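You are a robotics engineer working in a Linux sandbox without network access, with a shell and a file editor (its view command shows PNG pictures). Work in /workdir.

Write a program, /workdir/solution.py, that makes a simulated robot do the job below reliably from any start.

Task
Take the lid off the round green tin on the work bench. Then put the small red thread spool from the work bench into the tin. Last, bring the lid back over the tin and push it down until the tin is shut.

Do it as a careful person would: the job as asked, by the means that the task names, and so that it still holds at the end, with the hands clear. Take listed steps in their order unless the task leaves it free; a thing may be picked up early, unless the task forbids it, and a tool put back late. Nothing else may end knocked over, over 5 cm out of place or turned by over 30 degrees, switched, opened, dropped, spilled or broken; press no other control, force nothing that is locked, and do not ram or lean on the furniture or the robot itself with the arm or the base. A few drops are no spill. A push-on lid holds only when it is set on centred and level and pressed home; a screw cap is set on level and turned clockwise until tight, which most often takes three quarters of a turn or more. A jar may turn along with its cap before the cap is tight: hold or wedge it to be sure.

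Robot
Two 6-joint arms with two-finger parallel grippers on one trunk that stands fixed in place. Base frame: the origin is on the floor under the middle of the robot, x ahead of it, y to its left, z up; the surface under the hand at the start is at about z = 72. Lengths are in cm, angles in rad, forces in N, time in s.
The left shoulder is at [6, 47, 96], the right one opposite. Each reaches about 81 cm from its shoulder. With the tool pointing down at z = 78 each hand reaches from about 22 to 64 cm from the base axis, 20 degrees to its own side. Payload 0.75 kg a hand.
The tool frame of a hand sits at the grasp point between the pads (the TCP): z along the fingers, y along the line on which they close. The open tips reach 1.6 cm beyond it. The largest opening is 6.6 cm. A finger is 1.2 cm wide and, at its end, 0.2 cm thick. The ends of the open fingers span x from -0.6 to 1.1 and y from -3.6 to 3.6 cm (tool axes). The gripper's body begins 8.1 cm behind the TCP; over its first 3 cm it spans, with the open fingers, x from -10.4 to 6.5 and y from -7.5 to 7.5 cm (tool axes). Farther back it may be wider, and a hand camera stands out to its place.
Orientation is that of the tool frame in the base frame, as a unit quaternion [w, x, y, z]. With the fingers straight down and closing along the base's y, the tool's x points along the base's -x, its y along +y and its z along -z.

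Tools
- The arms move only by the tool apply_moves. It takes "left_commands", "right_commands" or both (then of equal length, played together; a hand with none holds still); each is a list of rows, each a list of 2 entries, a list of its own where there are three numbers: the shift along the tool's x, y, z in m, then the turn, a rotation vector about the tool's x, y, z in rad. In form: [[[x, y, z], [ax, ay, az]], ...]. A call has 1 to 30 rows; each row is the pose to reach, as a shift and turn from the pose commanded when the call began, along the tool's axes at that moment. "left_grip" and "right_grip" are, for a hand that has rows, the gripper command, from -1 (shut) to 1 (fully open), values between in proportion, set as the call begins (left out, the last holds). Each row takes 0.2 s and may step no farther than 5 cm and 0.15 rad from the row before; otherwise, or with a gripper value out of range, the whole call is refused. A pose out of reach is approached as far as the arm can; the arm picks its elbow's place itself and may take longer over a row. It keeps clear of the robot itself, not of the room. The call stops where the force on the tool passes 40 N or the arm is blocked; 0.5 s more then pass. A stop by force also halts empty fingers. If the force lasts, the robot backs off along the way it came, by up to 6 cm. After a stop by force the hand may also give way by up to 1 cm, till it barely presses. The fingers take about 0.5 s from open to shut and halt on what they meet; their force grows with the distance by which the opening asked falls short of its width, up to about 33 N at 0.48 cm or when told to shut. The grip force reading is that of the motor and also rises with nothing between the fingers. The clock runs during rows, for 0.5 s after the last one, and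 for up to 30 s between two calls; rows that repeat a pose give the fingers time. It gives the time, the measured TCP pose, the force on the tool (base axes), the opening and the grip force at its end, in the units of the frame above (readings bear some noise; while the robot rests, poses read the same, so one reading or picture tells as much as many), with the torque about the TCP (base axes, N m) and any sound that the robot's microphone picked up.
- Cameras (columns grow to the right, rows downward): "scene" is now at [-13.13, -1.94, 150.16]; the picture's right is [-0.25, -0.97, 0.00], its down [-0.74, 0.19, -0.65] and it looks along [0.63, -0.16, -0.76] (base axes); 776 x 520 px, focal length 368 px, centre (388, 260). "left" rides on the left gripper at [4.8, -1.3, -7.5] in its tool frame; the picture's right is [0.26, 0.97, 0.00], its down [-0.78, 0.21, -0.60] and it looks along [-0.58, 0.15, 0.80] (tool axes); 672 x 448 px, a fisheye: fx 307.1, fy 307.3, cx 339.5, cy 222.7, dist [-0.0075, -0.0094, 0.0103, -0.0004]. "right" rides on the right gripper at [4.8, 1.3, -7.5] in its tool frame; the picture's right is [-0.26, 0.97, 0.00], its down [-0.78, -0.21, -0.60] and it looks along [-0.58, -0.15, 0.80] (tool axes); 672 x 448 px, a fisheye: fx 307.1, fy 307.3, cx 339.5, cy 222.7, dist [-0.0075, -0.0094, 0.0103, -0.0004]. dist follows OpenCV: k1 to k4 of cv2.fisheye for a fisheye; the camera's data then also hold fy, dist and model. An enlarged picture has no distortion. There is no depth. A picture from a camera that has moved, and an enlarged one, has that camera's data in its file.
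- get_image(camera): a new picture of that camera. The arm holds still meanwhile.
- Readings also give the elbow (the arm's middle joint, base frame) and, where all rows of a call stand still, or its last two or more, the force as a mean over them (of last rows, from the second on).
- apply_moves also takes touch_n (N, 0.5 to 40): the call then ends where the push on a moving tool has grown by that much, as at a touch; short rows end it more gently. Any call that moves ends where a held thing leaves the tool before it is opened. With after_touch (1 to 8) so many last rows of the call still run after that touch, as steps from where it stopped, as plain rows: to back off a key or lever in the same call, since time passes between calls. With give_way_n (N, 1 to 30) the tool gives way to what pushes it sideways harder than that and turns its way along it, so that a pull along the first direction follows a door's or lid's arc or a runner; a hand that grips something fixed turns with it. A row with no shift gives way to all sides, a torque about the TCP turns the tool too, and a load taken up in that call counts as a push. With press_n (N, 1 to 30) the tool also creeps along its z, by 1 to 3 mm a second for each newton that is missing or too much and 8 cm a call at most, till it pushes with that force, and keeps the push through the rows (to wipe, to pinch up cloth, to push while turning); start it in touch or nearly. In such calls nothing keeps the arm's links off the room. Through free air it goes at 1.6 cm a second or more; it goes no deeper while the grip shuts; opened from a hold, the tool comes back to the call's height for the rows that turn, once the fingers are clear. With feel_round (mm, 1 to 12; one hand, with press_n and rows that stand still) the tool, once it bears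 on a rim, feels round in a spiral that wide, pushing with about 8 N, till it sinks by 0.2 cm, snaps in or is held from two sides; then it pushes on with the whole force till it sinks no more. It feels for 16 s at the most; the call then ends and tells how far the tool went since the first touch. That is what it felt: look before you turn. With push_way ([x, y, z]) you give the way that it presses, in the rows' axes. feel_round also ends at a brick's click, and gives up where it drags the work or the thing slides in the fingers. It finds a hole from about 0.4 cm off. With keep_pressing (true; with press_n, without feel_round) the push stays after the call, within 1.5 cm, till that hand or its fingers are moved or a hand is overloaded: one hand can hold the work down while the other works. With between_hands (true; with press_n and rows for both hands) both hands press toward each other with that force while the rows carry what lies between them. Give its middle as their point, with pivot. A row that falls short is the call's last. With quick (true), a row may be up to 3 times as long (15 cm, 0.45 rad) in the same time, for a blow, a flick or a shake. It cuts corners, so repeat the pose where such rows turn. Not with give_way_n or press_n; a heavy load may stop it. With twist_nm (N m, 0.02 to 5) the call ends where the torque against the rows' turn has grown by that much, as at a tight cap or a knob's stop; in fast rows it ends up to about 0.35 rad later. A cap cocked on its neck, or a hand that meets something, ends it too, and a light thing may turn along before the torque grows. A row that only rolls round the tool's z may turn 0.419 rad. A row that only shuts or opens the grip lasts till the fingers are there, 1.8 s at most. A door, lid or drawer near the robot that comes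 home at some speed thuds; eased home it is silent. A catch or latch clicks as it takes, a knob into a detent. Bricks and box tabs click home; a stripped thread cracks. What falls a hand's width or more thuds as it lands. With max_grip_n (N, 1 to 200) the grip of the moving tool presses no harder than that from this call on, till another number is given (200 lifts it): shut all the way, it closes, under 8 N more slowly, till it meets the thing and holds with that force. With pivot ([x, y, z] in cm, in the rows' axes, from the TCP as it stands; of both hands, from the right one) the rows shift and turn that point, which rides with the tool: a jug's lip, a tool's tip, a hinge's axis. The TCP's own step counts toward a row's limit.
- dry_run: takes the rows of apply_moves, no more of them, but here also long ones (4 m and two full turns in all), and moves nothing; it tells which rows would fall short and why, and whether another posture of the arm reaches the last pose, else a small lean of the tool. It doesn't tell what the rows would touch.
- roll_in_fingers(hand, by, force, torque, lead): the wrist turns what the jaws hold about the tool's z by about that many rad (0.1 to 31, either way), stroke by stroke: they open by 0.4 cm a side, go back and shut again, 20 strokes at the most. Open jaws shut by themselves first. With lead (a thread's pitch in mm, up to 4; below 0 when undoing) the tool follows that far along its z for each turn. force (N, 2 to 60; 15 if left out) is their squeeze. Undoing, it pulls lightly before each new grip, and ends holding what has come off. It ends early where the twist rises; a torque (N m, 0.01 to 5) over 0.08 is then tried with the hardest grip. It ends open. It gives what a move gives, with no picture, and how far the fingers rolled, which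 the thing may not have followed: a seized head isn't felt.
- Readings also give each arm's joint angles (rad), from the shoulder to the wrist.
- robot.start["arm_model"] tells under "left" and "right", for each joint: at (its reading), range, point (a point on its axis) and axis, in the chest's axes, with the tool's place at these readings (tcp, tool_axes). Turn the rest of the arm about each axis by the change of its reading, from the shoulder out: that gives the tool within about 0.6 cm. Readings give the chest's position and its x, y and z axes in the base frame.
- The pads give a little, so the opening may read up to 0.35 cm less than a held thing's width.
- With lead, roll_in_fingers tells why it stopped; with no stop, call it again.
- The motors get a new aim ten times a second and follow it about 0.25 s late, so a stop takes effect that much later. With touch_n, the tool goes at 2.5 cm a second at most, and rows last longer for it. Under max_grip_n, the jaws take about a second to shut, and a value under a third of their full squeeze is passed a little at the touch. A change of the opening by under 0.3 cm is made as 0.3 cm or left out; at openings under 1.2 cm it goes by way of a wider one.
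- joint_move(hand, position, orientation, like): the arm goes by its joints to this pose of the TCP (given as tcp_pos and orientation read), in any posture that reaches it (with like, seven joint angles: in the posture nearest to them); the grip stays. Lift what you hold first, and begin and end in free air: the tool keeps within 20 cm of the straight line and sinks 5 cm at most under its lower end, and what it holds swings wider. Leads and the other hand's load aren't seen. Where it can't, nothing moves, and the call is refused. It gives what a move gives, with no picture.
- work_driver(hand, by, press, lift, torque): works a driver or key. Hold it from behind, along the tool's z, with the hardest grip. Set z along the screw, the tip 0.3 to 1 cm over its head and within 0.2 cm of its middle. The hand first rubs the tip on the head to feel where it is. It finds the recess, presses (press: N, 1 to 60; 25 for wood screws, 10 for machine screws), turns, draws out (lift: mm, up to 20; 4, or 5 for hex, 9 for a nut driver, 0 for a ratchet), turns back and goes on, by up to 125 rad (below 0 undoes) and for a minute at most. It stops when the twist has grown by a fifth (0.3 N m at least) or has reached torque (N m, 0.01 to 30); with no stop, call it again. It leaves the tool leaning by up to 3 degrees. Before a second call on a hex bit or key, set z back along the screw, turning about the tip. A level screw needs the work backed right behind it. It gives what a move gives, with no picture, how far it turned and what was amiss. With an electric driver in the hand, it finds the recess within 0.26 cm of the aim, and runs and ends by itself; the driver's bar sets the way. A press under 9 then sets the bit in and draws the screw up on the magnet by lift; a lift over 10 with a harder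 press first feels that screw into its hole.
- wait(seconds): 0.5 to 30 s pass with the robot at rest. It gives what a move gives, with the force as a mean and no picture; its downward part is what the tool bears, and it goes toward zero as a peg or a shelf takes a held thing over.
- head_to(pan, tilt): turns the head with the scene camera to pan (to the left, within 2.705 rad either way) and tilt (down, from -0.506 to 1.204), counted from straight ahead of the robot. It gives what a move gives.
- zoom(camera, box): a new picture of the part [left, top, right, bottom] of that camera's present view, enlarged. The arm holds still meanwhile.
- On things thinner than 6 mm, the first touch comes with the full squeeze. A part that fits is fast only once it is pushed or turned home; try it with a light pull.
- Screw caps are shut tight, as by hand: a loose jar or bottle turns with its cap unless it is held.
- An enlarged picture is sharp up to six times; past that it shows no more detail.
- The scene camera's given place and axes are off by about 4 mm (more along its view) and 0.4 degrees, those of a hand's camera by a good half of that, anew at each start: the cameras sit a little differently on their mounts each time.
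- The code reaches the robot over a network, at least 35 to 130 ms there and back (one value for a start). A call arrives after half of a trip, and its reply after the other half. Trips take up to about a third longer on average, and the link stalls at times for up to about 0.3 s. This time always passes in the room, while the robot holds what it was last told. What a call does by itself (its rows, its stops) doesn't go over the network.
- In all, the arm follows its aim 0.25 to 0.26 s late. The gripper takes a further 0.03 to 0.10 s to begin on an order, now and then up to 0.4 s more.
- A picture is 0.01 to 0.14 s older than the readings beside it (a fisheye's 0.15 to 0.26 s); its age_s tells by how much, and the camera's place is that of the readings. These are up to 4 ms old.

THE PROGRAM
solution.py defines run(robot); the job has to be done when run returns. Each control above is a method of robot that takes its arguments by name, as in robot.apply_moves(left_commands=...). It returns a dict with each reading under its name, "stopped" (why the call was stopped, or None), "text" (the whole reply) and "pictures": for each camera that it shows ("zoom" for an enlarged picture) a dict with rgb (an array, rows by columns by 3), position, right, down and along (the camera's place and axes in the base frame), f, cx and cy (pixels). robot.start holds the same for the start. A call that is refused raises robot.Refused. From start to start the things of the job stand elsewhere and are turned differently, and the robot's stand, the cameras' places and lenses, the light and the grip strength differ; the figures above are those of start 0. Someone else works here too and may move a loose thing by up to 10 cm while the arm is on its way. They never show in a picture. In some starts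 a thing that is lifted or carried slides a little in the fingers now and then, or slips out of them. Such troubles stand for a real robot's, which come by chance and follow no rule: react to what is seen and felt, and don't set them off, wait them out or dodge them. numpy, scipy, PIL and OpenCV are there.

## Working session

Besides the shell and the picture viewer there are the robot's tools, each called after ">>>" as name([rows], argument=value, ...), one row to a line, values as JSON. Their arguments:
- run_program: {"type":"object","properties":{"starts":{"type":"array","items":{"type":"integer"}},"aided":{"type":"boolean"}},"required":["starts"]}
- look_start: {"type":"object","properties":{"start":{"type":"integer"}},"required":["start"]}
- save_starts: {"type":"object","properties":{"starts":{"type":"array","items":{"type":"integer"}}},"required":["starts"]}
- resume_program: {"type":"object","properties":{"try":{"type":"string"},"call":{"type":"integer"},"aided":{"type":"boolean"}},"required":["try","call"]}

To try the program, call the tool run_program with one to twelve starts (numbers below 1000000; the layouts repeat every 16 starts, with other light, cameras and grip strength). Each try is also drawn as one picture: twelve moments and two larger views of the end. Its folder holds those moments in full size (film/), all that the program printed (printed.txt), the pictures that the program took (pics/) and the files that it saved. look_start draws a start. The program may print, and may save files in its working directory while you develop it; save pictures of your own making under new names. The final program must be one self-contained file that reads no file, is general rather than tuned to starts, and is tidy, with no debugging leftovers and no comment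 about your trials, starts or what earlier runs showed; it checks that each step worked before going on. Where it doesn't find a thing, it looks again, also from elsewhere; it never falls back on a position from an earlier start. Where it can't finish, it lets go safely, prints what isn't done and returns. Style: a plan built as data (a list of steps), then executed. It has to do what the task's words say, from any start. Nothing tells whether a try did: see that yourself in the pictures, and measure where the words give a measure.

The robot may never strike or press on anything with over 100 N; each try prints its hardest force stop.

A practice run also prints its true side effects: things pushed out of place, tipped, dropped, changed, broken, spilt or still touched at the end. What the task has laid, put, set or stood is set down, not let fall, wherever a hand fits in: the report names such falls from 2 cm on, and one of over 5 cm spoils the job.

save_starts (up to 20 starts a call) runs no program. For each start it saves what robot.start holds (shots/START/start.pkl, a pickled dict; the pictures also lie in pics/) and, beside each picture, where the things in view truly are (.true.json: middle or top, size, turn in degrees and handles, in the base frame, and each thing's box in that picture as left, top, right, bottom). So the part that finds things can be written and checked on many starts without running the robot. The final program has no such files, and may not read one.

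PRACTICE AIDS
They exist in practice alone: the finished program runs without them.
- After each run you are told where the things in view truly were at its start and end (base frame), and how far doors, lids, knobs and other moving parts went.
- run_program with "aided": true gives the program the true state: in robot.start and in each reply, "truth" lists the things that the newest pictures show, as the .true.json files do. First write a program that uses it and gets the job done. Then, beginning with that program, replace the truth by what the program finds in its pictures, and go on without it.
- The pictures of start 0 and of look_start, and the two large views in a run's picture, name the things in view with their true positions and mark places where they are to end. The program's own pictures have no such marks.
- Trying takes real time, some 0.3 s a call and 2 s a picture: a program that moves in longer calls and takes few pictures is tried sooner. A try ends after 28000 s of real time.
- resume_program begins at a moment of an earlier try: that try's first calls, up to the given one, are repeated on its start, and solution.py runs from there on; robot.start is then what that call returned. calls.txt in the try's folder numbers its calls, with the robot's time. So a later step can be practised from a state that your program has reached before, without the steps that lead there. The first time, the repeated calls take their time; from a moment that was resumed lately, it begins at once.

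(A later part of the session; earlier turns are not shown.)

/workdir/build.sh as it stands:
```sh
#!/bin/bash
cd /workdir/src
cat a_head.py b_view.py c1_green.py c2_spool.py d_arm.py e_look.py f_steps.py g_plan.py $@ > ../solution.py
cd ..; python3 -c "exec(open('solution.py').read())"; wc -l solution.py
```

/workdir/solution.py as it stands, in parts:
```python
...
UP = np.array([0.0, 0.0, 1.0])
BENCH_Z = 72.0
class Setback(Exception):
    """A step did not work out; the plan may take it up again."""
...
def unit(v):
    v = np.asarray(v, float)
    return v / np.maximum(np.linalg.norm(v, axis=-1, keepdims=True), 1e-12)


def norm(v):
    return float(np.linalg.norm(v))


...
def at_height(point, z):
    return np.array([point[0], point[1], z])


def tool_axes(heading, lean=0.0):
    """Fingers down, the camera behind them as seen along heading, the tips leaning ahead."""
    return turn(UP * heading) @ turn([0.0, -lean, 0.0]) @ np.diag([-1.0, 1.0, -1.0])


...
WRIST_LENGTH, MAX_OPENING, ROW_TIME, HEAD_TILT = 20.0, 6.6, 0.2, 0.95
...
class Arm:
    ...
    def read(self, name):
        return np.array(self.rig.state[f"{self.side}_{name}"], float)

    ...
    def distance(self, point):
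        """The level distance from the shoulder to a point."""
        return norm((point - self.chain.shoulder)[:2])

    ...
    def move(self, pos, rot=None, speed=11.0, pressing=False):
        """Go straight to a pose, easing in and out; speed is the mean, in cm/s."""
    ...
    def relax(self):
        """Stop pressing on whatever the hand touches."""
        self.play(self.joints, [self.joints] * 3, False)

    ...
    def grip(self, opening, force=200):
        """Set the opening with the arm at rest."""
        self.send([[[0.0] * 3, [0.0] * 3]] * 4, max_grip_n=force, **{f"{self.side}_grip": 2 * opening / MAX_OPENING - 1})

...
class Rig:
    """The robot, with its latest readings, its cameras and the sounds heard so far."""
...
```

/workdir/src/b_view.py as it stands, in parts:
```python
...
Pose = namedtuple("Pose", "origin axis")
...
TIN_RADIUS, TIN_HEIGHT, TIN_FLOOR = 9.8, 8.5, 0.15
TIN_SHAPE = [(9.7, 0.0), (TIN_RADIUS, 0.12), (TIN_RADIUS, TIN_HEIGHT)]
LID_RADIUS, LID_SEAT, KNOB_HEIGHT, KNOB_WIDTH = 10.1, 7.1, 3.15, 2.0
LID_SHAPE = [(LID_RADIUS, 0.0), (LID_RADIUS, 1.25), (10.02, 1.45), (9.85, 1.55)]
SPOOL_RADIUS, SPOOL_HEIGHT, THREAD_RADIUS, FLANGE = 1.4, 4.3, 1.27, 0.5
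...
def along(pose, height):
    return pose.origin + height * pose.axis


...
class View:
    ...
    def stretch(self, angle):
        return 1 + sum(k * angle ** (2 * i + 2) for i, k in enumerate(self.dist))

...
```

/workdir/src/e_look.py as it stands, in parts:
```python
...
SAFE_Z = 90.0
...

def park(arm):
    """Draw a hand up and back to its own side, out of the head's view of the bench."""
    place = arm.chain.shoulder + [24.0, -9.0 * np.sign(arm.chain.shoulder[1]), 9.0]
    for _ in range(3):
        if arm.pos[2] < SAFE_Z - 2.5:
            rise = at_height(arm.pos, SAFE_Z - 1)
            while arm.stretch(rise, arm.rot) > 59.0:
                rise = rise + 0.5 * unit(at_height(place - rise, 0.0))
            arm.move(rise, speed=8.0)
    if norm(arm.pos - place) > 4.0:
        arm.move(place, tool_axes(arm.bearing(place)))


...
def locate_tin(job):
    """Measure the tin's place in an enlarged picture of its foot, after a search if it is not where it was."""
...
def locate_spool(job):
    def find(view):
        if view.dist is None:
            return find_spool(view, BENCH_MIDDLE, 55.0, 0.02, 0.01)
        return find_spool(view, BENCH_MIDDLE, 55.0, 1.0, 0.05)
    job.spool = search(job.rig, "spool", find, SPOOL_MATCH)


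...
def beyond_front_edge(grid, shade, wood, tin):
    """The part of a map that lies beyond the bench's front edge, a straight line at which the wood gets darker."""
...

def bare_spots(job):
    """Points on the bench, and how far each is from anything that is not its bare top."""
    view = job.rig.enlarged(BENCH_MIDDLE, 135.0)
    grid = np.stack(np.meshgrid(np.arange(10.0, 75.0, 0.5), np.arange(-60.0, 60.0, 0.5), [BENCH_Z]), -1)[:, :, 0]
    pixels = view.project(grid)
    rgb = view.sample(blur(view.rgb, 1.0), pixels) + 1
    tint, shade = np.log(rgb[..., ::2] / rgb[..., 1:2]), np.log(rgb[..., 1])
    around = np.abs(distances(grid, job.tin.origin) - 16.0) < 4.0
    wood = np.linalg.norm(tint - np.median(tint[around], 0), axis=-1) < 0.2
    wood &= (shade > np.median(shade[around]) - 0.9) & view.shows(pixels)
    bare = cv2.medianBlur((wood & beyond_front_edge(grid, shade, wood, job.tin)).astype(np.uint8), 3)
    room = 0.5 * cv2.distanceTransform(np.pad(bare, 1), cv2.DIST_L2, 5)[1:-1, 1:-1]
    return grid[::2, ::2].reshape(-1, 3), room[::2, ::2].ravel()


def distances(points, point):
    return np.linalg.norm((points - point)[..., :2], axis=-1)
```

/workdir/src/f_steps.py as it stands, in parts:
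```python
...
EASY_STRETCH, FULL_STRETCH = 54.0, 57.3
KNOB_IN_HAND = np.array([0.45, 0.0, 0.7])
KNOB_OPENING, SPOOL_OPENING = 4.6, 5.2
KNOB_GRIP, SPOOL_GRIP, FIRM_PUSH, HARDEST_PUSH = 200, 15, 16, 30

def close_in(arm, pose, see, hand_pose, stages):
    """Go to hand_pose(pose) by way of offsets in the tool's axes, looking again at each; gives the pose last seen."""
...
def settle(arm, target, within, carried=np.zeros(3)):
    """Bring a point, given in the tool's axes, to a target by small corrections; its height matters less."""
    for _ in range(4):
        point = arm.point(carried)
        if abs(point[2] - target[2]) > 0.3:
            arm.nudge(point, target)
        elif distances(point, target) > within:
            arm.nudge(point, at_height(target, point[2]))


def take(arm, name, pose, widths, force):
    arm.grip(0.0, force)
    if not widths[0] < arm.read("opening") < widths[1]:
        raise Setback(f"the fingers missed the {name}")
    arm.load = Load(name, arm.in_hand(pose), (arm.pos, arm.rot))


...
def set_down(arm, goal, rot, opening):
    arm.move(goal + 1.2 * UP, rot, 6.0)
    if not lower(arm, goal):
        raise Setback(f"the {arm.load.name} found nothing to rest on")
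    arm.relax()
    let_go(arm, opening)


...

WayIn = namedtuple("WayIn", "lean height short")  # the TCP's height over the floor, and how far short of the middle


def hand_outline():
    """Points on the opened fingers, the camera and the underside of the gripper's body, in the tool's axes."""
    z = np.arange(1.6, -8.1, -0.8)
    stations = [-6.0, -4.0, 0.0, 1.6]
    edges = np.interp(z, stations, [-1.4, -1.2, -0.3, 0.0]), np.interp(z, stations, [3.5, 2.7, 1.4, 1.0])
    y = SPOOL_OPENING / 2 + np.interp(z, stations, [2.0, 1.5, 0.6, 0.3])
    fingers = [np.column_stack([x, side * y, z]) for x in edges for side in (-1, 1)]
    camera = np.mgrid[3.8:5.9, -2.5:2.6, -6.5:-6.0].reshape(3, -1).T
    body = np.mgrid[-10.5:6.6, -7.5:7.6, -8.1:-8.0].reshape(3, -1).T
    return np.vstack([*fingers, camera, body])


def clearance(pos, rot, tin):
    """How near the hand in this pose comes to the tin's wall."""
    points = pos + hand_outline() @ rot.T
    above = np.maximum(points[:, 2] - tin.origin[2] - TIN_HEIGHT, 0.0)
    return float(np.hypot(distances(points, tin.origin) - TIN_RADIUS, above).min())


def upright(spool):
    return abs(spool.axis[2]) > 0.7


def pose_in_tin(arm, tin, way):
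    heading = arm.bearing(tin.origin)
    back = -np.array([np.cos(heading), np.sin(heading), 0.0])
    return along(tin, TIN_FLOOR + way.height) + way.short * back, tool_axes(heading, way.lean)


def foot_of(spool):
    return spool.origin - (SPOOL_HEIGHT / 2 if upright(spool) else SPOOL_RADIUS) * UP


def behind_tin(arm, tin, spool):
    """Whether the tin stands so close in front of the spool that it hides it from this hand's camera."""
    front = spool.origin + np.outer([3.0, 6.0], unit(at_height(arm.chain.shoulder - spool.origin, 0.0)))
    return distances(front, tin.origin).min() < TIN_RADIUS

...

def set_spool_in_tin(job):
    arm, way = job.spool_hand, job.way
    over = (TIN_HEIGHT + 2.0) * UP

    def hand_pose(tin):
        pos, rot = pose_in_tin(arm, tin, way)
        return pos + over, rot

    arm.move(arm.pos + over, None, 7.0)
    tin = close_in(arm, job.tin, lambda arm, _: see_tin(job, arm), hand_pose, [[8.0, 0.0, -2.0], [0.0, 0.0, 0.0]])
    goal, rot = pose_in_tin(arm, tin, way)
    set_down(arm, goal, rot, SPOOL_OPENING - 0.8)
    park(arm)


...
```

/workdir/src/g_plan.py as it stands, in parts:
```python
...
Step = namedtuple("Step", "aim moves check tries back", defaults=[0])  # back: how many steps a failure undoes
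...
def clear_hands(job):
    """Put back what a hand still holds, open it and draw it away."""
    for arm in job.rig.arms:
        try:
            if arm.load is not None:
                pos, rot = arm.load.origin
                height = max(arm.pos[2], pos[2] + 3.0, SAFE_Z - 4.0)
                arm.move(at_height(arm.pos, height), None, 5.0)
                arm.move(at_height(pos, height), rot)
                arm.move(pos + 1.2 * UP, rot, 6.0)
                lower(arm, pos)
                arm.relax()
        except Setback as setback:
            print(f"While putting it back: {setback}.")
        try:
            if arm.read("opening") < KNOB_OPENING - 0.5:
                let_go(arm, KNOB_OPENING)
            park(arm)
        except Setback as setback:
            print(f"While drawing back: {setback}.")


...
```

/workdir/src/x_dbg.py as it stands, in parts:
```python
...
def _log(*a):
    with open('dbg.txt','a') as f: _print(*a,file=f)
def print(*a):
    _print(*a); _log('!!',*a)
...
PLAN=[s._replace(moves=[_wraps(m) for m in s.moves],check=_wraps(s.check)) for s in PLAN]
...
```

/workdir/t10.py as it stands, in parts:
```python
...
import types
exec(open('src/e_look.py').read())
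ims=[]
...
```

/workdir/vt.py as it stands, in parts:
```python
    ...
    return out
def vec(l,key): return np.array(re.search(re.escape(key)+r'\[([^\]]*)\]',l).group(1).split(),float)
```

```bash
cd /workdir && cp -r src src_v022 && python3 - <<'E'
import re
p='src/e_look.py'; s=open(p).read()
s=s.replace('''def park(arm):
    """Draw a hand up and back to its own side, out of the head's view of the bench."""
    place = arm.chain.shoulder + [24.0, -9.0 * np.sign(arm.chain.shoulder[1]), 9.0]
    for _ in range(3):
        if arm.pos[2] < SAFE_Z - 2.5:
            rise = at_height(arm.pos, SAFE_Z - 1)
            while arm.stretch(rise, arm.rot) > 59.0:
                rise = rise + 0.5 * unit(at_height(place - rise, 0.0))
            arm.move(rise, speed=8.0)
''','''def rise(arm, z, speed):
    """Lift a hand to a height, drawing it in where the arm is too short to go straight up."""
    goal = at_height(arm.pos, z)
    while arm.stretch(goal, arm.rot) > 59.0:
        goal = goal + 0.5 * unit(at_height(arm.chain.shoulder - goal, 0.0))
    arm.move(goal, speed=speed)


def park(arm):
    """Draw a hand up and back to its own side, out of the head's view of the bench."""
    place = arm.chain.shoulder + [24.0, -9.0 * np.sign(arm.chain.shoulder[1]), 9.0]
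    for _ in range(3):
        if arm.pos[2] < SAFE_Z - 2.5:
            rise(arm, SAFE_Z - 1.0, 8.0)
''')
s=s.replace('''def bare_spots(job):
    """Points on the bench, and how far each is from anything that is not its bare top."""
''','''def bare_spots(job, leaving=None):
    """Points on the bench, and how far each is from anything but its bare top and a small thing that is leaving it."""
''')
s=s.replace('''    bare = cv2.medianBlur((wood & beyond_front_edge(grid, shade, wood, job.tin)).astype(np.uint8), 3)
''','''    free = wood if leaving is None else wood | (distances(grid, leaving.origin) < 4.5)
    bare = cv2.medianBlur((free & beyond_front_edge(grid, shade, wood, job.tin)).astype(np.uint8), 3)
''')
open(p,'w').write(s)

p='src/b_view.py'; s=open(p).read()
s=s.replace("LID_RADIUS, LID_SEAT, KNOB_HEIGHT, KNOB_WIDTH = 10.1, 7.1, 3.15, 2.0","LID_RADIUS, LID_SEAT, KNOB_HEIGHT = 10.1, 7.1, 3.15")
open(p,'w').write(s)

p='src/g_plan.py'; s=open(p).read()
s=s.replace('''                height = max(arm.pos[2], pos[2] + 3.0, SAFE_Z - 4.0)
                arm.move(at_height(arm.pos, height), None, 5.0)
                arm.move(at_height(pos, height), rot)
''','''                height = max(arm.pos[2], pos[2] + 3.0, SAFE_Z - 4.0)
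                rise(arm, height, 5.0)
                arm.move(at_height(pos, height), rot)
''')
open(p,'w').write(s)

p='src/f_steps.py'; s=open(p).read()
s=s.replace('''        point = arm.point(carried)
        if abs(point[2] - target[2]) > 0.3:
''','''        point = arm.point(carried)
        if point[2] > target[2] and arm.read("contact_force")[2] > LIGHT_PUSH:
            arm.relax()
            point, target = arm.point(carried), at_height(target, point[2] + 0.35)
        if abs(point[2] - target[2]) > 0.3:
''')
s=s.replace('''to a target by small corrections; its height matters less."""''','''to a target by small corrections, or just clear of what lies below."""''')
s=s.replace("KNOB_GRIP, SPOOL_GRIP, FIRM_PUSH, HARDEST_PUSH = 200, 15, 16, 30","KNOB_GRIP, SPOOL_GRIP = 200, 15\nLIGHT_PUSH, FIRM_PUSH, HARDEST_PUSH = 13, 16, 30")
a=s.index('WayIn = namedtuple'); b=s.index('def set_spool_in_tin')
new='''WayIn = namedtuple("WayIn", "lean height short")  # the TCP's height over the floor, and how far short of the middle
Grasp = namedtuple("Grasp", "pos rot slack")  # slack: below 0 by as much as reach or room is lacking

SPOOL_STAGES = np.array([[4.0, 0.0, -11.0], [0.5, 0.0, -4.8], [0.0, 0.0, -0.3]])
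CAMERA_IN_HAND = np.array([4.8, 0.0, -7.5])


def hand_outline():
    """Points on the opened fingers, the camera and the underside of the gripper's body, in the tool's axes."""
    z = np.arange(1.6, -8.1, -0.8)
    stations = [-6.0, -4.0, 0.0, 1.6]
    edges = np.interp(z, stations, [-1.4, -1.2, -0.3, 0.0]), np.interp(z, stations, [3.5, 2.7, 1.4, 1.0])
    y = SPOOL_OPENING / 2 + np.interp(z, stations, [2.0, 1.5, 0.6, 0.3])
    fingers = [np.column_stack([x, side * y, z]) for x in edges for side in (-1, 1)]
    camera = np.mgrid[3.8:5.9, -2.5:2.6, -6.5:-6.0].reshape(3, -1).T
    body = np.mgrid[-10.5:6.6, -7.5:7.6, -8.1:-8.0].reshape(3, -1).T
    return np.vstack([*fingers, camera, body])


def room_to_spare(points, tin):
    """By how much more than a safe margin some points keep off the tin's wall."""
    above = np.maximum(points[..., 2] - tin.origin[2] - TIN_HEIGHT, 0.0)
    return float(np.hypot(distances(points, tin.origin) - TIN_RADIUS, above).min()) - 1.1


def upright(spool):
    return abs(spool.axis[2]) > 0.7


def foot_of(spool):
    return spool.origin - (SPOOL_HEIGHT / 2 if upright(spool) else SPOOL_RADIUS) * UP


def pose_in_tin(arm, tin, way):
    heading = arm.bearing(tin.origin)
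    back = -np.array([np.cos(heading), np.sin(heading), 0.0])
    return along(tin, TIN_FLOOR + way.height) + way.short * back, tool_axes(heading, way.lean)


def grasp_of_spool(arm, spool, tin, way):
    """As near to facing the spool from the shoulder as its lie allows, with the tin out of the hand's way and view."""
    bearing = arm.bearing(spool.origin)
    rolls = np.radians(np.arange(-90, 91, 15))
    if not upright(spool):
        rolls = (np.arctan2(spool.axis[1], spool.axis[0]) - bearing + np.pi / 2) % np.pi - np.pi / 2 + np.pi * np.arange(-1, 2)
        rolls = rolls[np.abs(rolls) < 2.0]
    choices = []
    for roll in rolls:
        rot = tool_axes(bearing + roll, way.lean)
        pos = foot_of(spool) + way.height * UP - at_height(rot @ KNOB_IN_HAND, 0.0)
        swept = pos + (hand_outline() + SPOOL_STAGES[:, None]) @ rot.T
        sight = np.linspace(spool.origin, pos + rot @ (SPOOL_STAGES[0] + CAMERA_IN_HAND), 60)
        room, reach = min(room_to_spare(swept, tin), room_to_spare(sight, tin)), FULL_STRETCH + 1 - arm.stretch(pos, rot)
        choices.append((min(room, 0.7) + min(reach, 0.0) - 0.5 * abs(roll), Grasp(pos, rot, min(2.0 * room, reach, 0.0))))
    return max(choices, key=lambda choice: choice[0])[1]


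def way_into_tin(arm, tin, spool):
    """The best way for this hand to take the spool and set it on the tin's floor, with its slack and its ease."""
    def merit(way):
        pos, rot = pose_in_tin(arm, tin, way)
        taking = arm.stretch(foot_of(spool) + way.height * UP, tool_axes(arm.bearing(spool.origin), way.lean))
        reach, room = FULL_STRETCH - max(arm.stretch(pos, rot), taking), room_to_spare(pos + hand_outline() @ rot.T, tin)
        return min(reach, room, 0.0), 0.3 * min(reach, 3.0) + min(room, 1.0) - 0.6 * way.height - way.lean

    heights = (3.1, 3.7, 4.3) if upright(spool) else (2.4, 2.8)
    best = max((WayIn(lean, height, short) for lean in np.arange(0.1, 0.41, 0.05) for height in heights
                for short in np.arange(0.0, 4.6, 0.75)), key=merit)
    slack, ease = merit(best)
    return (min(slack, grasp_of_spool(arm, spool, tin, best).slack), ease), best


def grip_spool(job, arm, way):
    """Take the spool as planned from the head's view; the hand's own view leads it there."""
    grasp = grasp_of_spool(arm, job.spool, job.tin, way)

    def hand_pose(spool):
        if distances(spool.origin, job.spool.origin) > 4.0 or upright(spool) != upright(job.spool):
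            raise Setback("the spool has moved")
        return grasp.pos + spool.origin - job.spool.origin, grasp.rot

    arm.grip(SPOOL_OPENING)
    spool = close_in(arm, job.spool, see_spool, hand_pose, SPOOL_STAGES)
    settle(arm, hand_pose(spool)[0], 0.2)
    take(arm, "spool", spool, (1.15, 3.2), SPOOL_GRIP)


def choose_spool_hand(job):
    """Look afresh and choose the hand for the spool; tells by how much even that hand lacks reach or room."""
    locate_tin(job)
    locate_spool(job)
    (slack, _), job.way, job.spool_hand = max(((*way_into_tin(arm, job.tin, job.spool), arm) for arm in job.rig.arms),
                                              key=lambda choice: choice[0])
    return -slack


def pick_up_spool(job):
    """Take the spool with a hand that also reaches into the tin; if none does, the other brings it nearer first."""
    if choose_spool_hand(job) > 0.0:
        taker, giver = sorted(job.rig.arms, key=lambda arm: arm.distance(job.tin.origin))
        pass_spool_on(job, giver, taker)
        if choose_spool_hand(job) > MOST_LACK:
            raise Setback("neither hand reaches both the spool and the tin's floor")
    grip_spool(job, job.spool_hand, job.way)


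def pass_spool_on(job, arm, other):
    """Set the spool down on bare wood where both hands reach it, if this hand can take it."""
    spots, room = bare_spots(job, job.spool)
    reach = np.maximum(distances(spots, arm.chain.shoulder), distances(spots, other.chain.shoulder))
    apart = distances(spots, job.tin.origin) - TIN_RADIUS
    spot = spots[np.argmin(np.maximum(reach, EASY_STRETCH) + 2.0 * np.maximum(6.5 - room, 0.0)
                           + np.maximum(7.0 - apart, 0.0) + 0.05 * distances(spots, job.spool.origin))]
    excess = max(arm.distance(spot), arm.distance(job.spool.origin)) - EASY_STRETCH
    way = WayIn(float(np.arcsin(np.clip(excess / WRIST_LENGTH, 0.1, 0.4))), 3.1 if upright(job.spool) else 2.4, 0.0)
    if grasp_of_spool(arm, job.spool, job.tin, way).slack < -MOST_LACK:
        return
    grip_spool(job, arm, way)
    goal, height = at_height(spot, arm.pos[2]), BENCH_Z + TIN_HEIGHT + 2.0 + way.height
    rot = tool_axes(arm.bearing(spot) if upright(job.spool) else other.bearing(spot) + np.pi, way.lean)
    rise(arm, height, 7.0)
    arm.move(at_height(spot, height), rot, 9.0)
    set_down(arm, goal, rot, SPOOL_OPENING)
    park(arm)


'''
s=s[:a]+new+s[b:]
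s=s.replace("    arm.move(arm.pos + over, None, 7.0)\n","    rise(arm, arm.pos[2] + over, 7.0)\n").replace("    over = (TIN_HEIGHT + 2.0) * UP\n","    over = TIN_HEIGHT + 2.0\n").replace("        return pos + over, rot","        return pos + over * UP, rot")
s=s.replace("CAMERA_IN_HAND = np.array([4.8, 0.0, -7.5])\n","CAMERA_IN_HAND = np.array([4.8, 0.0, -7.5])\nMARGIN = 1.1\n").replace("MOST_LACK","MARGIN").replace(".min()) - 1.1",".min()) - MARGIN")
open(p,'w').write(s)
E
./build.sh; cp solution.py /tmp/new.py
cat > /tmp/cmp.py <<'E'
import re,glob,pickle,numpy as np,types
np.set_printoptions(precision=1,suppress=True)
def load(f):
    m=types.ModuleType('m'); exec(open(f).read(),m.__dict__); return m
old,new=load('/workdir/sol_v022.py'),load('/tmp/new.py')
st=pickle.load(open('/workdir/shots/0/start.pkl','rb'))
R=types.SimpleNamespace(start=st)
ro,rn=old.Rig(R),new.Rig(R)
for f in sorted(glob.glob('/workdir/runs/01[459]*/dbg.txt')+glob.glob('/workdir/runs/02*/dbg.txt')):
    L=open(f).read().split('\n')
    n=0
    for i,l in enumerate(L):
        if 'way left' in l and n<5:
            n+=1
            def g(key):
                for k in range(i,0,-1):
                    if key in L[k]:
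                        v=re.findall(r'\[([^\]]*)\]',L[k]); return np.array(v[0].split(),float),np.radians(np.array(v[1].split(),float))
            T=g('fit_tin scene')[0]; S,t=g('find_spool'); ax=np.r_[t,np.sqrt(max(1-t@t,0))]
            out=[]
            for m,r in ((old,ro),(new,rn)):
                tin,sp=m.Pose(T,m.UP),m.Pose(S,ax)
                (sl,e),w,a=max(((*m.way_into_tin(a,tin,sp),a) for a in r.arms),key=lambda c:c[0])
                rot=m.grasp_of_spool(a,sp,tin,w)[1]
                roll=np.degrees((np.arctan2(-rot[1,0],-rot[0,0])-a.bearing(S)+np.pi)%(2*np.pi)-np.pi)
                out.append(f"{a.side[0]} {sl:.2f} lean {w.lean:.2f} h {w.height} roll {roll:.0f}")
            print(f[14:-8],T[:2],S,'gap %.1f'%(np.linalg.norm((T-S)[:2])-9.8),' | '.join(out),'' if out[0].replace('-0','0')==out[1].replace('-0','0') else '<<<')
E
python3 /tmp/cmp.py
```

```text
1297 solution.py
014_start32 [38.5  1. ] [47.1 23.9 74.2] gap 14.6 l 0.00 lean 0.10 h 3.1 roll 0 | l 0.00 lean 0.10 h 3.1 roll 0 
014_start33 [45.6 -9.9] [46.  10.8 74.2] gap 10.9 l -0.79 lean 0.40 h 3.1 roll 0 | l -0.79 lean 0.40 h 3.1 roll 0 
014_start33 [45.6 -9.9] [34.6  3.5 74.2] gap 7.5 r 0.00 lean 0.10 h 3.1 roll 0 | r 0.00 lean 0.10 h 3.1 roll 0 
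014_start34 [39.8 -8. ] [28.5 10.6 74.2] gap 12.0 r 0.00 lean 0.25 h 4.3 roll 0 | r 0.00 lean 0.25 h 4.3 roll 0 
014_start35 [44.1 -0.8] [46.8 16.5 74.2] gap 7.7 l 0.00 lean 0.20 h 3.7 roll 0 | l 0.00 lean 0.20 h 3.7 roll 0 
014_start36 [41.  -3.6] [38.3 33.2 74.2] gap 27.1 l 0.00 lean 0.20 h 3.7 roll 0 | l 0.00 lean 0.20 h 3.7 roll 0 
014_start38 [39.7 -7.8] [36.3 19.1 74.2] gap 17.3 l -0.07 lean 0.20 h 4.3 roll 0 | l -0.07 lean 0.20 h 4.3 roll 0 
014_start38 [39.7 -7.8] [31.2  5.9 74.2] gap 6.3 r 0.00 lean 0.20 h 3.7 roll -30 | r 0.00 lean 0.20 h 3.7 roll -30 
015_start40 [ 41.8 -12.3] [34.6 11.6 74.2] gap 15.2 r -0.22 lean 0.40 h 4.3 roll 0 | r -0.22 lean 0.40 h 4.3 roll 0 
015_start40 [ 41.8 -12.3] [32.4  1.5 74.2] gap 6.9 r 0.00 lean 0.10 h 3.1 roll -15 | r 0.00 lean 0.10 h 3.1 roll -15 
015_start41 [40.8 -1.1] [30.  16.3 74.2] gap 10.7 l 0.00 lean 0.10 h 3.1 roll 0 | l 0.00 lean 0.10 h 3.1 roll 0 
015_start42 [ 45.9 -10.1] [36.3 15.1 74.2] gap 17.2 l -0.79 lean 0.40 h 3.1 roll 0 | l -0.79 lean 0.40 h 3.1 roll 0 
015_start42 [ 45.9 -10.1] [36.   2.9 74.2] gap 6.5 r 0.00 lean 0.20 h 3.7 roll -15 | r 0.00 lean 0.20 h 3.7 roll -15 
015_start43 [37.9 -2.8] [31.  11.4 74.2] gap 6.0 l 0.00 lean 0.10 h 3.1 roll 0 | l 0.00 lean 0.10 h 3.1 roll 0 
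015_start44 [42.  -6.8] [45.3 21.7 74.2] gap 18.9 l -0.09 lean 0.35 h 4.3 roll 0 | l -0.09 lean 0.35 h 4.3 roll 0 
015_start44 [42.  -6.8] [34.6  8.1 74.2] gap 6.8 r 0.00 lean 0.25 h 4.3 roll -30 | r 0.00 lean 0.25 h 4.3 roll -30 
015_start45 [41.2 -6.1] [43.8 10.2 74.2] gap 6.6 l 0.00 lean 0.30 h 3.7 roll 0 | l 0.00 lean 0.30 h 3.7 roll 0 
019_start46 [46.7 -7.8] [46.4 16.7 74.2] gap 14.7 l -0.79 lean 0.40 h 3.1 roll 0 | l -0.79 lean 0.40 h 3.1 roll 0 
019_start46 [46.7 -7.8] [36.1  5.3 74.2] gap 7.0 r 0.00 lean 0.20 h 3.7 roll -15 | r 0.00 lean 0.20 h 3.7 roll -15 
019_start47 [38.7 -4.4] [29.6 20.7 74.2] gap 16.9 l 0.00 lean 0.15 h 3.1 roll 0 | l 0.00 lean 0.15 h 3.1 roll 0 
019_start48 [38.6  0.5] [47.2 23.1 74.2] gap 14.4 l 0.00 lean 0.10 h 3.1 roll 0 | l 0.00 lean 0.10 h 3.1 roll 0 
019_start49 [ 46.5 -11.1] [46.6  9.5 74.2] gap 10.7 l -1.22 lean 0.40 h 4.3 roll 0 | l -1.22 lean 0.40 h 4.3 roll 0 
019_start49 [ 46.5 -11.1] [36.1  1.1 74.2] gap 6.2 r 0.00 lean 0.10 h 3.1 roll -15 | r 0.00 lean 0.10 h 3.1 roll -15 
019_start50 [39.8 -8.2] [28.3 10.3 74.2] gap 12.0 r 0.00 lean 0.25 h 4.3 roll 0 | r 0.00 lean 0.25 h 4.3 roll 0 
019_start51 [43.4 -1.1] [45.9 15.7 74.2] gap 7.2 l 0.00 lean 0.15 h 3.1 roll 0 | l 0.00 lean 0.15 h 3.1 roll 0 
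019_start52 [40.7 -4.5] [38.1 32.4 74.2] gap 27.2 l 0.00 lean 0.25 h 4.3 roll 0 | l 0.00 lean 0.25 h 4.3 roll 0 
019_start53 [41.8 -4.4] [47.6 19.2 74.2] gap 14.5 l 0.00 lean 0.25 h 3.7 roll 0 | l 0.00 lean 0.25 h 3.7 roll 0 
020_start54 [39.3 -7.4] [35.4 19.2 74.2] gap 17.1 l 0.00 lean 0.30 h 3.7 roll 0 | l 0.00 lean 0.30 h 3.7 roll 0 
020_start55 [47.1 -6.8] [37.6 19.9 74.2] gap 18.5 l -0.69 lean 0.35 h 4.3 roll 0 | l -0.69 lean 0.35 h 4.3 roll 0 
020_start55 [47.1 -6.8] [39.8 24.8 73.4] gap 22.7 l -0.79 lean 0.40 h 2.2 roll -79 | l -0.79 lean 0.40 h 2.4 roll -79 <<<
020_start55 [47.1 -6.8] [39.4 25.1 73.4] gap 23.0 l -0.79 lean 0.40 h 2.2 roll -78 | l -0.79 lean 0.40 h 2.4 roll -78 <<<
020_start55 [47.1 -6.8] [39.1 25.3 73.4] gap 23.3 l -0.79 lean 0.40 h 2.2 roll -78 | l -0.79 lean 0.40 h 2.4 roll -78 <<<
020_start55 [47.1 -6.8] [39.  25.4 73.4] gap 23.4 l -0.79 lean 0.40 h 2.2 roll -79 | l -0.79 lean 0.40 h 2.4 roll -79 <<<
020_start56 [ 42.5 -12.4] [35.2 11.3 74.2] gap 15.0 r -0.22 lean 0.40 h 4.3 roll 0 | r -0.22 lean 0.40 h 4.3 roll 0 
020_start57 [40.9 -0.1] [29.9 17.4 74.2] gap 10.9 l 0.00 lean 0.10 h 3.1 roll 0 | l 0.00 lean 0.10 h 3.1 roll 0 
020_start58 [ 45.4 -10.2] [36.1 15.1 74.2] gap 17.1 l -0.79 lean 0.40 h 3.1 roll 0 | l -0.79 lean 0.40 h 3.1 roll 0 
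020_start58 [ 45.4 -10.2] [36.8  8.5 73.4] gap 10.7 r -0.60 lean 0.30 h 3.0 roll 13 | l -0.79 lean 0.40 h 2.4 roll -55 <<<
020_start58 [ 45.4 -10.2] [37.2  8.3 73.4] gap 10.4 r -0.60 lean 0.30 h 3.0 roll 14 | l -0.79 lean 0.40 h 2.4 roll -54 <<<
020_start58 [ 45.4 -10.2] [38.   8.1 73.4] gap 9.9 r -0.60 lean 0.30 h 3.0 roll 15 | l -0.79 lean 0.40 h 2.4 roll -55 <<<
020_start58 [ 45.4 -10.2] [38.4  8.  73.4] gap 9.7 r -0.65 lean 0.30 h 3.0 roll 15 | l -0.79 lean 0.40 h 2.4 roll -55 <<<
020_start59 [37.2 -2.1] [30.1 12.2 74.2] gap 6.1 l 0.00 lean 0.10 h 3.1 roll 0 | l 0.00 lean 0.10 h 3.1 roll 0 
020_start60 [43.  -6.8] [46.2 22.3 74.2] gap 19.5 l -0.18 lean 0.25 h 4.3 roll 0 | l -0.18 lean 0.25 h 4.3 roll 0 
020_start60 [43.  -6.8] [37.2  5.  73.4] gap 3.4 r 0.00 lean 0.20 h 3.0 roll 46 | l -0.69 lean 0.30 h 2.8 roll -21 <<<
020_start60 [43.  -6.8] [37.2  5.  73.4] gap 3.4 r 0.00 lean 0.20 h 3.0 roll 46 | l -0.69 lean 0.30 h 2.8 roll -21 <<<
020_start60 [43.  -6.8] [37.2  5.  73.4] gap 3.4 r 0.00 lean 0.20 h 3.0 roll 46 | l -0.69 lean 0.30 h 2.8 roll -21 <<<
020_start60 [43.  -6.8] [37.2  5.  73.4] gap 3.4 r 0.00 lean 0.20 h 3.0 roll 46 | l -0.69 lean 0.30 h 2.8 roll -21 <<<
020_start61 [40.7 -6.8] [43.3  9.3 74.2] gap 6.5 l 0.00 lean 0.15 h 4.3 roll 0 | l 0.00 lean 0.15 h 4.3 roll 0 
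021_start55 [47.1 -7. ] [37.6 19.9 74.2] gap 18.7 l -0.69 lean 0.35 h 4.3 roll 0 | l -0.69 lean 0.35 h 4.3 roll 0 
021_start55 [47.1 -7. ] [39.1 18.2 73.4] gap 16.6 l -0.79 lean 0.40 h 2.2 roll 10 | l -0.79 lean 0.40 h 2.4 roll 10 <<<
021_start55 [47.1 -7. ] [39.1 18.2 73.4] gap 16.6 l -0.79 lean 0.40 h 2.2 roll 10 | l -0.79 lean 0.40 h 2.4 roll 10 <<<
021_start55 [47.1 -7. ] [37.4  5.3 73.4] gap 5.9 r 0.00 lean 0.20 h 3.0 roll 61 | l -0.79 lean 0.40 h 2.4 roll -7 <<<
021_start55 [47.1 -7. ] [37.2  5.2 73.4] gap 5.9 r 0.00 lean 0.20 h 3.0 roll 60 | l -0.79 lean 0.40 h 2.4 roll -7 <<<
021_start58 [ 45.5 -10.2] [36.1 15.1 74.2] gap 17.1 l -0.79 lean 0.40 h 3.1 roll 0 | l -0.79 lean 0.40 h 3.1 roll 0 
021_start58 [ 45.5 -10.2] [37.1 14.7 73.4] gap 16.4 l -0.79 lean 0.40 h 2.2 roll -52 | l -0.79 lean 0.40 h 2.4 roll -52 <<<
021_start58 [ 45.5 -10.2] [34.8  1.9 73.4] gap 6.3 r 0.00 lean 0.10 h 3.0 roll 59 | l -0.79 lean 0.40 h 2.4 roll -4 <<<
021_start60 [43.1 -6.8] [46.2 22.3 74.2] gap 19.5 l -0.18 lean 0.25 h 4.3 roll 0 | l -0.18 lean 0.25 h 4.3 roll 0 
021_start60 [43.1 -6.8] [34.  10.1 73.4] gap 9.4 r -0.60 lean 0.30 h 3.0 roll 46 | l -0.71 lean 0.30 h 2.8 roll -18 <<<
021_start60 [43.1 -6.8] [33.4  2.4 73.4] gap 3.6 r 0.00 lean 0.10 h 3.0 roll 60 | l -0.71 lean 0.30 h 2.8 roll -0 <<<
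021_start60 [41.6 -6.6] [33.   2.8 73.4] gap 3.0 r 0.00 lean 0.10 h 3.0 roll 62 | l -0.68 lean 0.25 h 2.8 roll 2 <<<
021_start60 [41.6 -6.6] [33.   2.8 73.4] gap 3.0 r 0.00 lean 0.10 h 3.0 roll 62 | l -0.67 lean 0.25 h 2.8 roll 2 <<<
```

```bash
cd /workdir && sed -i 's/\bdef rise(/def lift_to(/; s/^\( *\)rise(arm, /\1lift_to(arm, /' src/e_look.py src/f_steps.py src/g_plan.py && grep -n "lift_to\|rise(" src/[a-g]*.py && cat > src/y_near.py <<'E'

def _put_near(job):
    arm=job.rig.arms[0]
    locate_tin(job); locate_spool(job)
    k=int(abs(arm.chain.tcp0[0])*1000)
    ang=np.radians([65,90,115,140][k%4]); gap=[2.6,3.6][(k//4)%2]
    way=WayIn(0.2,3.7,0.0)
    spot=job.tin.origin+(TIN_RADIUS+gap)*np.array([np.cos(ang),np.sin(ang),0])
    g0=grasp_of_spool(arm,job.spool,job.tin,way)
    g=grasp_of_spool(arm,Pose(spot+2.15*UP,UP),job.tin,way)
    _log('NEAR',np.degrees(ang),gap,spot,g.slack)
    grip_spool(job,arm,way)
    goal=g.pos+arm.pos-g0.pos
    lift_to(arm,86,7); arm.move(at_height(goal,86),g.rot); set_down(arm,goal,g.rot,SPOOL_OPENING); park(arm)
    job.near=True
PLAN.insert(2,Step("test",[_put_near],lambda job:getattr(job,'near',False),3))
E
./build.sh x_dbg.py y_near.py
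```

```text
src/e_look.py:21:def lift_to(arm, z, speed):
src/e_look.py:34:            lift_to(arm, SAFE_Z - 1.0, 8.0)
src/f_steps.py:364:    lift_to(arm, height, 7.0)
src/f_steps.py:378:    lift_to(arm, arm.pos[2] + over, 7.0)
src/g_plan.py:35:                lift_to(arm, height, 5.0)
1385 solution.py
```

>>> run_program(starts=[68,70,71,72,74,76], aided=true)

```text
start 68: the program ran to its end; ended at 147 s after 116 calls; force stops 0; side effects: none; picture: runs/023_start68/film.png
truly, at the start (base frame, cm): biscuit tin middle [40.8, -3.4, 76.2], turned -85.0 degrees; thread spool middle [38.0, 33.0, 74.1], turned 18.0 degrees; lid middle [40.8, -3.4, 80.8], turned -85.0 degrees; long wound shuttle middle [53.4, 20.7, 72.7], turned -84.0 degrees; weaving comb middle [61.8, 18.6, 72.5], turned -92.0 degrees; kitchen scale tare button middle [57.1, -25.7, 73.9], slid to -0.0 (shut 0.0, open 0.2); kitchen scale middle [65.2, -19.5, 72.9], turned -85.0 degrees; pick-up stick middle [69.0, 23.4, 72.2], turned -87.0 degrees; threading hook middle [59.3, 41.1, 72.4], turned -73.0 degrees
truly, at the end (base frame, cm): biscuit tin middle [40.8, -3.4, 76.2], turned -86.0 degrees; thread spool middle [40.0, -2.1, 74.5], turned -14.0 degrees; kitchen scale tare button middle [57.1, -25.7, 73.9], slid to -0.0 (shut 0.0, open 0.2); long wound shuttle middle [53.4, 20.7, 72.7], turned -84.0 degrees; threading hook middle [59.3, 41.1, 72.4], turned -73.0 degrees; lid middle [40.8, -3.4, 80.8], turned -86.0 degrees
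truly, parts that move: kitchen scale tare button slides from 0 (shut) to 2 (open) mm: -0 at the start, -0 to -0 on the way, -0 at the end; top left pedestal drawer slides from 0 (shut) to 425 (open) mm: 0 at the start, 0 to 0 on the way, 0 at the end; top right pedestal drawer slides from 0 (shut) to 425 (open) mm: 0 at the start, 0 to 0 on the way, 0 at the end; second right pedestal drawer slides from 0 (shut) to 425 (open) mm: 0 at the start, 0 to 0 on the way, 0 at the end
Done: the spool is in the tin and the tin is shut.

start 70: the program ran to its end; ended at 182 s after 139 calls; force stops 0; side effects: none; picture: runs/023_start70/film.png
truly, at the start (base frame, cm): biscuit tin middle [39.5, -7.4, 76.2], turned -87.0 degrees; thread spool middle [35.7, 19.2, 74.1], turned 26.0 degrees; lid middle [39.5, -7.4, 80.8], turned -87.0 degrees; long wound shuttle middle [52.9, 16.3, 72.7], turned -86.0 degrees; weaving comb middle [61.2, 14.0, 72.5], turned -94.0 degrees; kitchen scale tare button middle [55.0, -30.2, 73.9], slid to -0.0 (shut 0.0, open 0.2); kitchen scale middle [63.4, -24.3, 72.9], turned -87.0 degrees; pick-up stick middle [68.5, 18.5, 72.2], turned -89.0 degrees
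truly, at the end (base frame, cm): biscuit tin middle [39.6, -7.3, 76.2], turned -87.0 degrees; thread spool middle [39.1, -7.5, 74.5], turned 21.0 degrees; lid middle [39.6, -7.3, 80.8], turned -85.0 degrees; kitchen scale tare button middle [55.0, -30.2, 73.9], slid to -0.0 (shut 0.0, open 0.2); threading hook middle [59.4, 36.5, 72.4], turned -75.0 degrees
truly, parts that move: kitchen scale tare button slides from 0 (shut) to 2 (open) mm: -0 at the start, -0 to -0 on the way, -0 at the end; top right pedestal drawer slides from 0 (shut) to 425 (open) mm: 0 at the start, 0 to 0 on the way, 0 at the end; second left pedestal drawer slides from 0 (shut) to 425 (open) mm: 0 at the start, 0 to 0 on the way, 0 at the end
Done: the spool is in the tin and the tin is shut.

start 71: the program ran to its end; ended at 196 s after 138 calls; force stops 0; side effects: none; picture: runs/023_start71/film.png
truly, at the start (base frame, cm): biscuit tin middle [46.3, -7.1, 76.2], turned -91.0 degrees; thread spool middle [36.6, 19.6, 74.1], turned 5.0 degrees; lid middle [46.3, -7.1, 80.8], turned -91.0 degrees; long wound shuttle middle [61.4, 15.5, 72.7], turned -90.0 degrees; kitchen scale tare button middle [60.2, -30.9, 73.9], slid to -0.0 (shut 0.0, open 0.2); weaving comb middle [69.5, 12.6, 72.5], turned -98.0 degrees
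truly, at the end (base frame, cm): biscuit tin middle [46.2, -7.1, 76.2], turned -91.0 degrees; thread spool middle [45.9, -7.2, 74.5], turned 42.0 degrees; lid middle [46.2, -7.1, 80.8], turned -91.0 degrees; kitchen scale tare button middle [60.2, -30.9, 73.9], slid to -0.0 (shut 0.0, open 0.2)
truly, parts that move: kitchen scale tare button slides from 0 (shut) to 2 (open) mm: -0 at the start, -0 to -0 on the way, -0 at the end; top left pedestal drawer slides from 0 (shut) to 425 (open) mm: 0 at the start, 0 to 0 on the way, 0 at the end; second left pedestal drawer slides from 0 (shut) to 425 (open) mm: 0 at the start, 0 to 0 on the way, 0 at the end; top right pedestal drawer slides from 0 (shut) to 425 (open) mm: 0 at the start, 0 to 0 on the way, 0 at the end; second right pedestal drawer slides from 0 (shut) to 425 (open) mm: 0 at the start, 0 to 0 on the way, 0 at the end
Done: the spool is in the tin and the tin is shut.

start 72: the program ran to its end; ended at 175 s after 128 calls; force stops 0; side effects: none; picture: runs/023_start72/film.png
truly, at the start (base frame, cm): biscuit tin middle [41.9, -11.7, 76.2], turned -92.0 degrees; thread spool middle [34.6, 12.2, 74.1], turned -22.0 degrees; lid middle [41.9, -11.7, 80.8], turned -92.0 degrees
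truly, at the end (base frame, cm): biscuit tin middle [42.1, -11.5, 76.2], turned -92.0 degrees; thread spool middle [41.7, -12.0, 74.5], turned 52.0 degrees; lid middle [42.1, -11.5, 80.8], turned -92.0 degrees; kitchen scale tare button middle [55.3, -35.8, 73.9], slid to -0.0 (shut 0.0, open 0.2)
truly, parts that move: kitchen scale tare button slides from 0 (shut) to 2 (open) mm: -0 at the start, -0 to -0 on the way, -0 at the end; top left pedestal drawer slides from 0 (shut) to 425 (open) mm: 0 at the start, 0 to 0 on the way, 0 at the end; second left pedestal drawer slides from 0 (shut) to 425 (open) mm: 0 at the start, 0 to 0 on the way, 0 at the end; top right pedestal drawer slides from 0 (shut) to 425 (open) mm: 0 at the start, 0 to 0 on the way, 0 at the end
Trying to test: the spool has moved.
Done: the spool is in the tin and the tin is shut.

start 74: the program ran to its end; ended at 251 s after 176 calls; force stops 0; side effects: none; picture: runs/023_start74/film.png
truly, at the start (base frame, cm): biscuit tin middle [45.5, -10.1, 76.2], turned -89.0 degrees; thread spool middle [35.8, 15.0, 74.1], turned -117.0 degrees; lid middle [45.5, -10.1, 80.8], turned -89.0 degrees; kitchen scale tare button middle [60.4, -33.3, 73.9], slid to -0.0 (shut 0.0, open 0.2); kitchen scale middle [68.9, -27.6, 72.9], turned -89.0 degrees
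truly, at the end (base frame, cm): biscuit tin middle [45.3, -10.5, 76.2], turned -89.0 degrees; thread spool middle [45.6, -11.0, 74.5], turned -117.0 degrees; lid middle [45.3, -10.5, 80.8], turned -87.0 degrees; kitchen scale tare button middle [60.4, -33.3, 73.9], slid to -0.0 (shut 0.0, open 0.2)
truly, parts that move: kitchen scale tare button slides from 0 (shut) to 2 (open) mm: -0 at the start, -0 to -0 on the way, -0 at the end; top left pedestal drawer slides from 0 (shut) to 425 (open) mm: 0 at the start, 0 to 0 on the way, 0 at the end; second left pedestal drawer slides from 0 (shut) to 425 (open) mm: 0 at the start, 0 to 0 on the way, 0 at the end; top right pedestal drawer slides from 0 (shut) to 425 (open) mm: 0 at the start, 0 to 0 on the way, 0 at the end; second right pedestal drawer slides from 0 (shut) to 425 (open) mm: 0 at the start, 0 to 0 on the way, 0 at the end
Trying to put the spool into the tin: the spool has moved.
Done: the spool is in the tin and the tin is shut.

start 76: the program ran to its end; ended at 215 s after 157 calls; force stops 0; side effects: none; picture: runs/023_start76/film.png
truly, at the start (base frame, cm): biscuit tin middle [41.6, -6.5, 76.2], turned -94.0 degrees; thread spool middle [44.8, 22.0, 74.1], turned -17.0 degrees; lid middle [41.6, -6.5, 80.8], turned -94.0 degrees; long wound shuttle middle [57.8, 15.3, 72.7], turned -93.0 degrees; kitchen scale tare button middle [54.2, -31.1, 73.9], slid to -0.0 (shut 0.0, open 0.2); weaving comb middle [65.7, 12.0, 72.5], turned -101.0 degrees; kitchen scale middle [63.2, -26.2, 72.9], turned -94.0 degrees; threading hook middle [66.7, 34.6, 72.4], turned -82.0 degrees
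truly, at the end (base frame, cm): biscuit tin middle [41.7, -6.6, 76.2], turned -94.0 degrees; thread spool middle [41.7, -6.9, 74.5], turned -58.0 degrees; kitchen scale tare button middle [54.2, -31.1, 73.9], slid to -0.0 (shut 0.0, open 0.2); lid middle [41.7, -6.6, 80.8], turned -95.0 degrees
truly, parts that move: kitchen scale tare button slides from 0 (shut) to 2 (open) mm: -0 at the start, -0 to -0 on the way, -0 at the end; top left pedestal drawer slides from 0 (shut) to 425 (open) mm: 0 at the start, 0 to 0 on the way, 0 at the end; second left pedestal drawer slides from 0 (shut) to 425 (open) mm: 0 at the start, 0 to 0 on the way, 0 at the end
Trying to shut the tin: the lid slipped out of the fingers.
Done: the spool is in the tin and the tin is shut.
```

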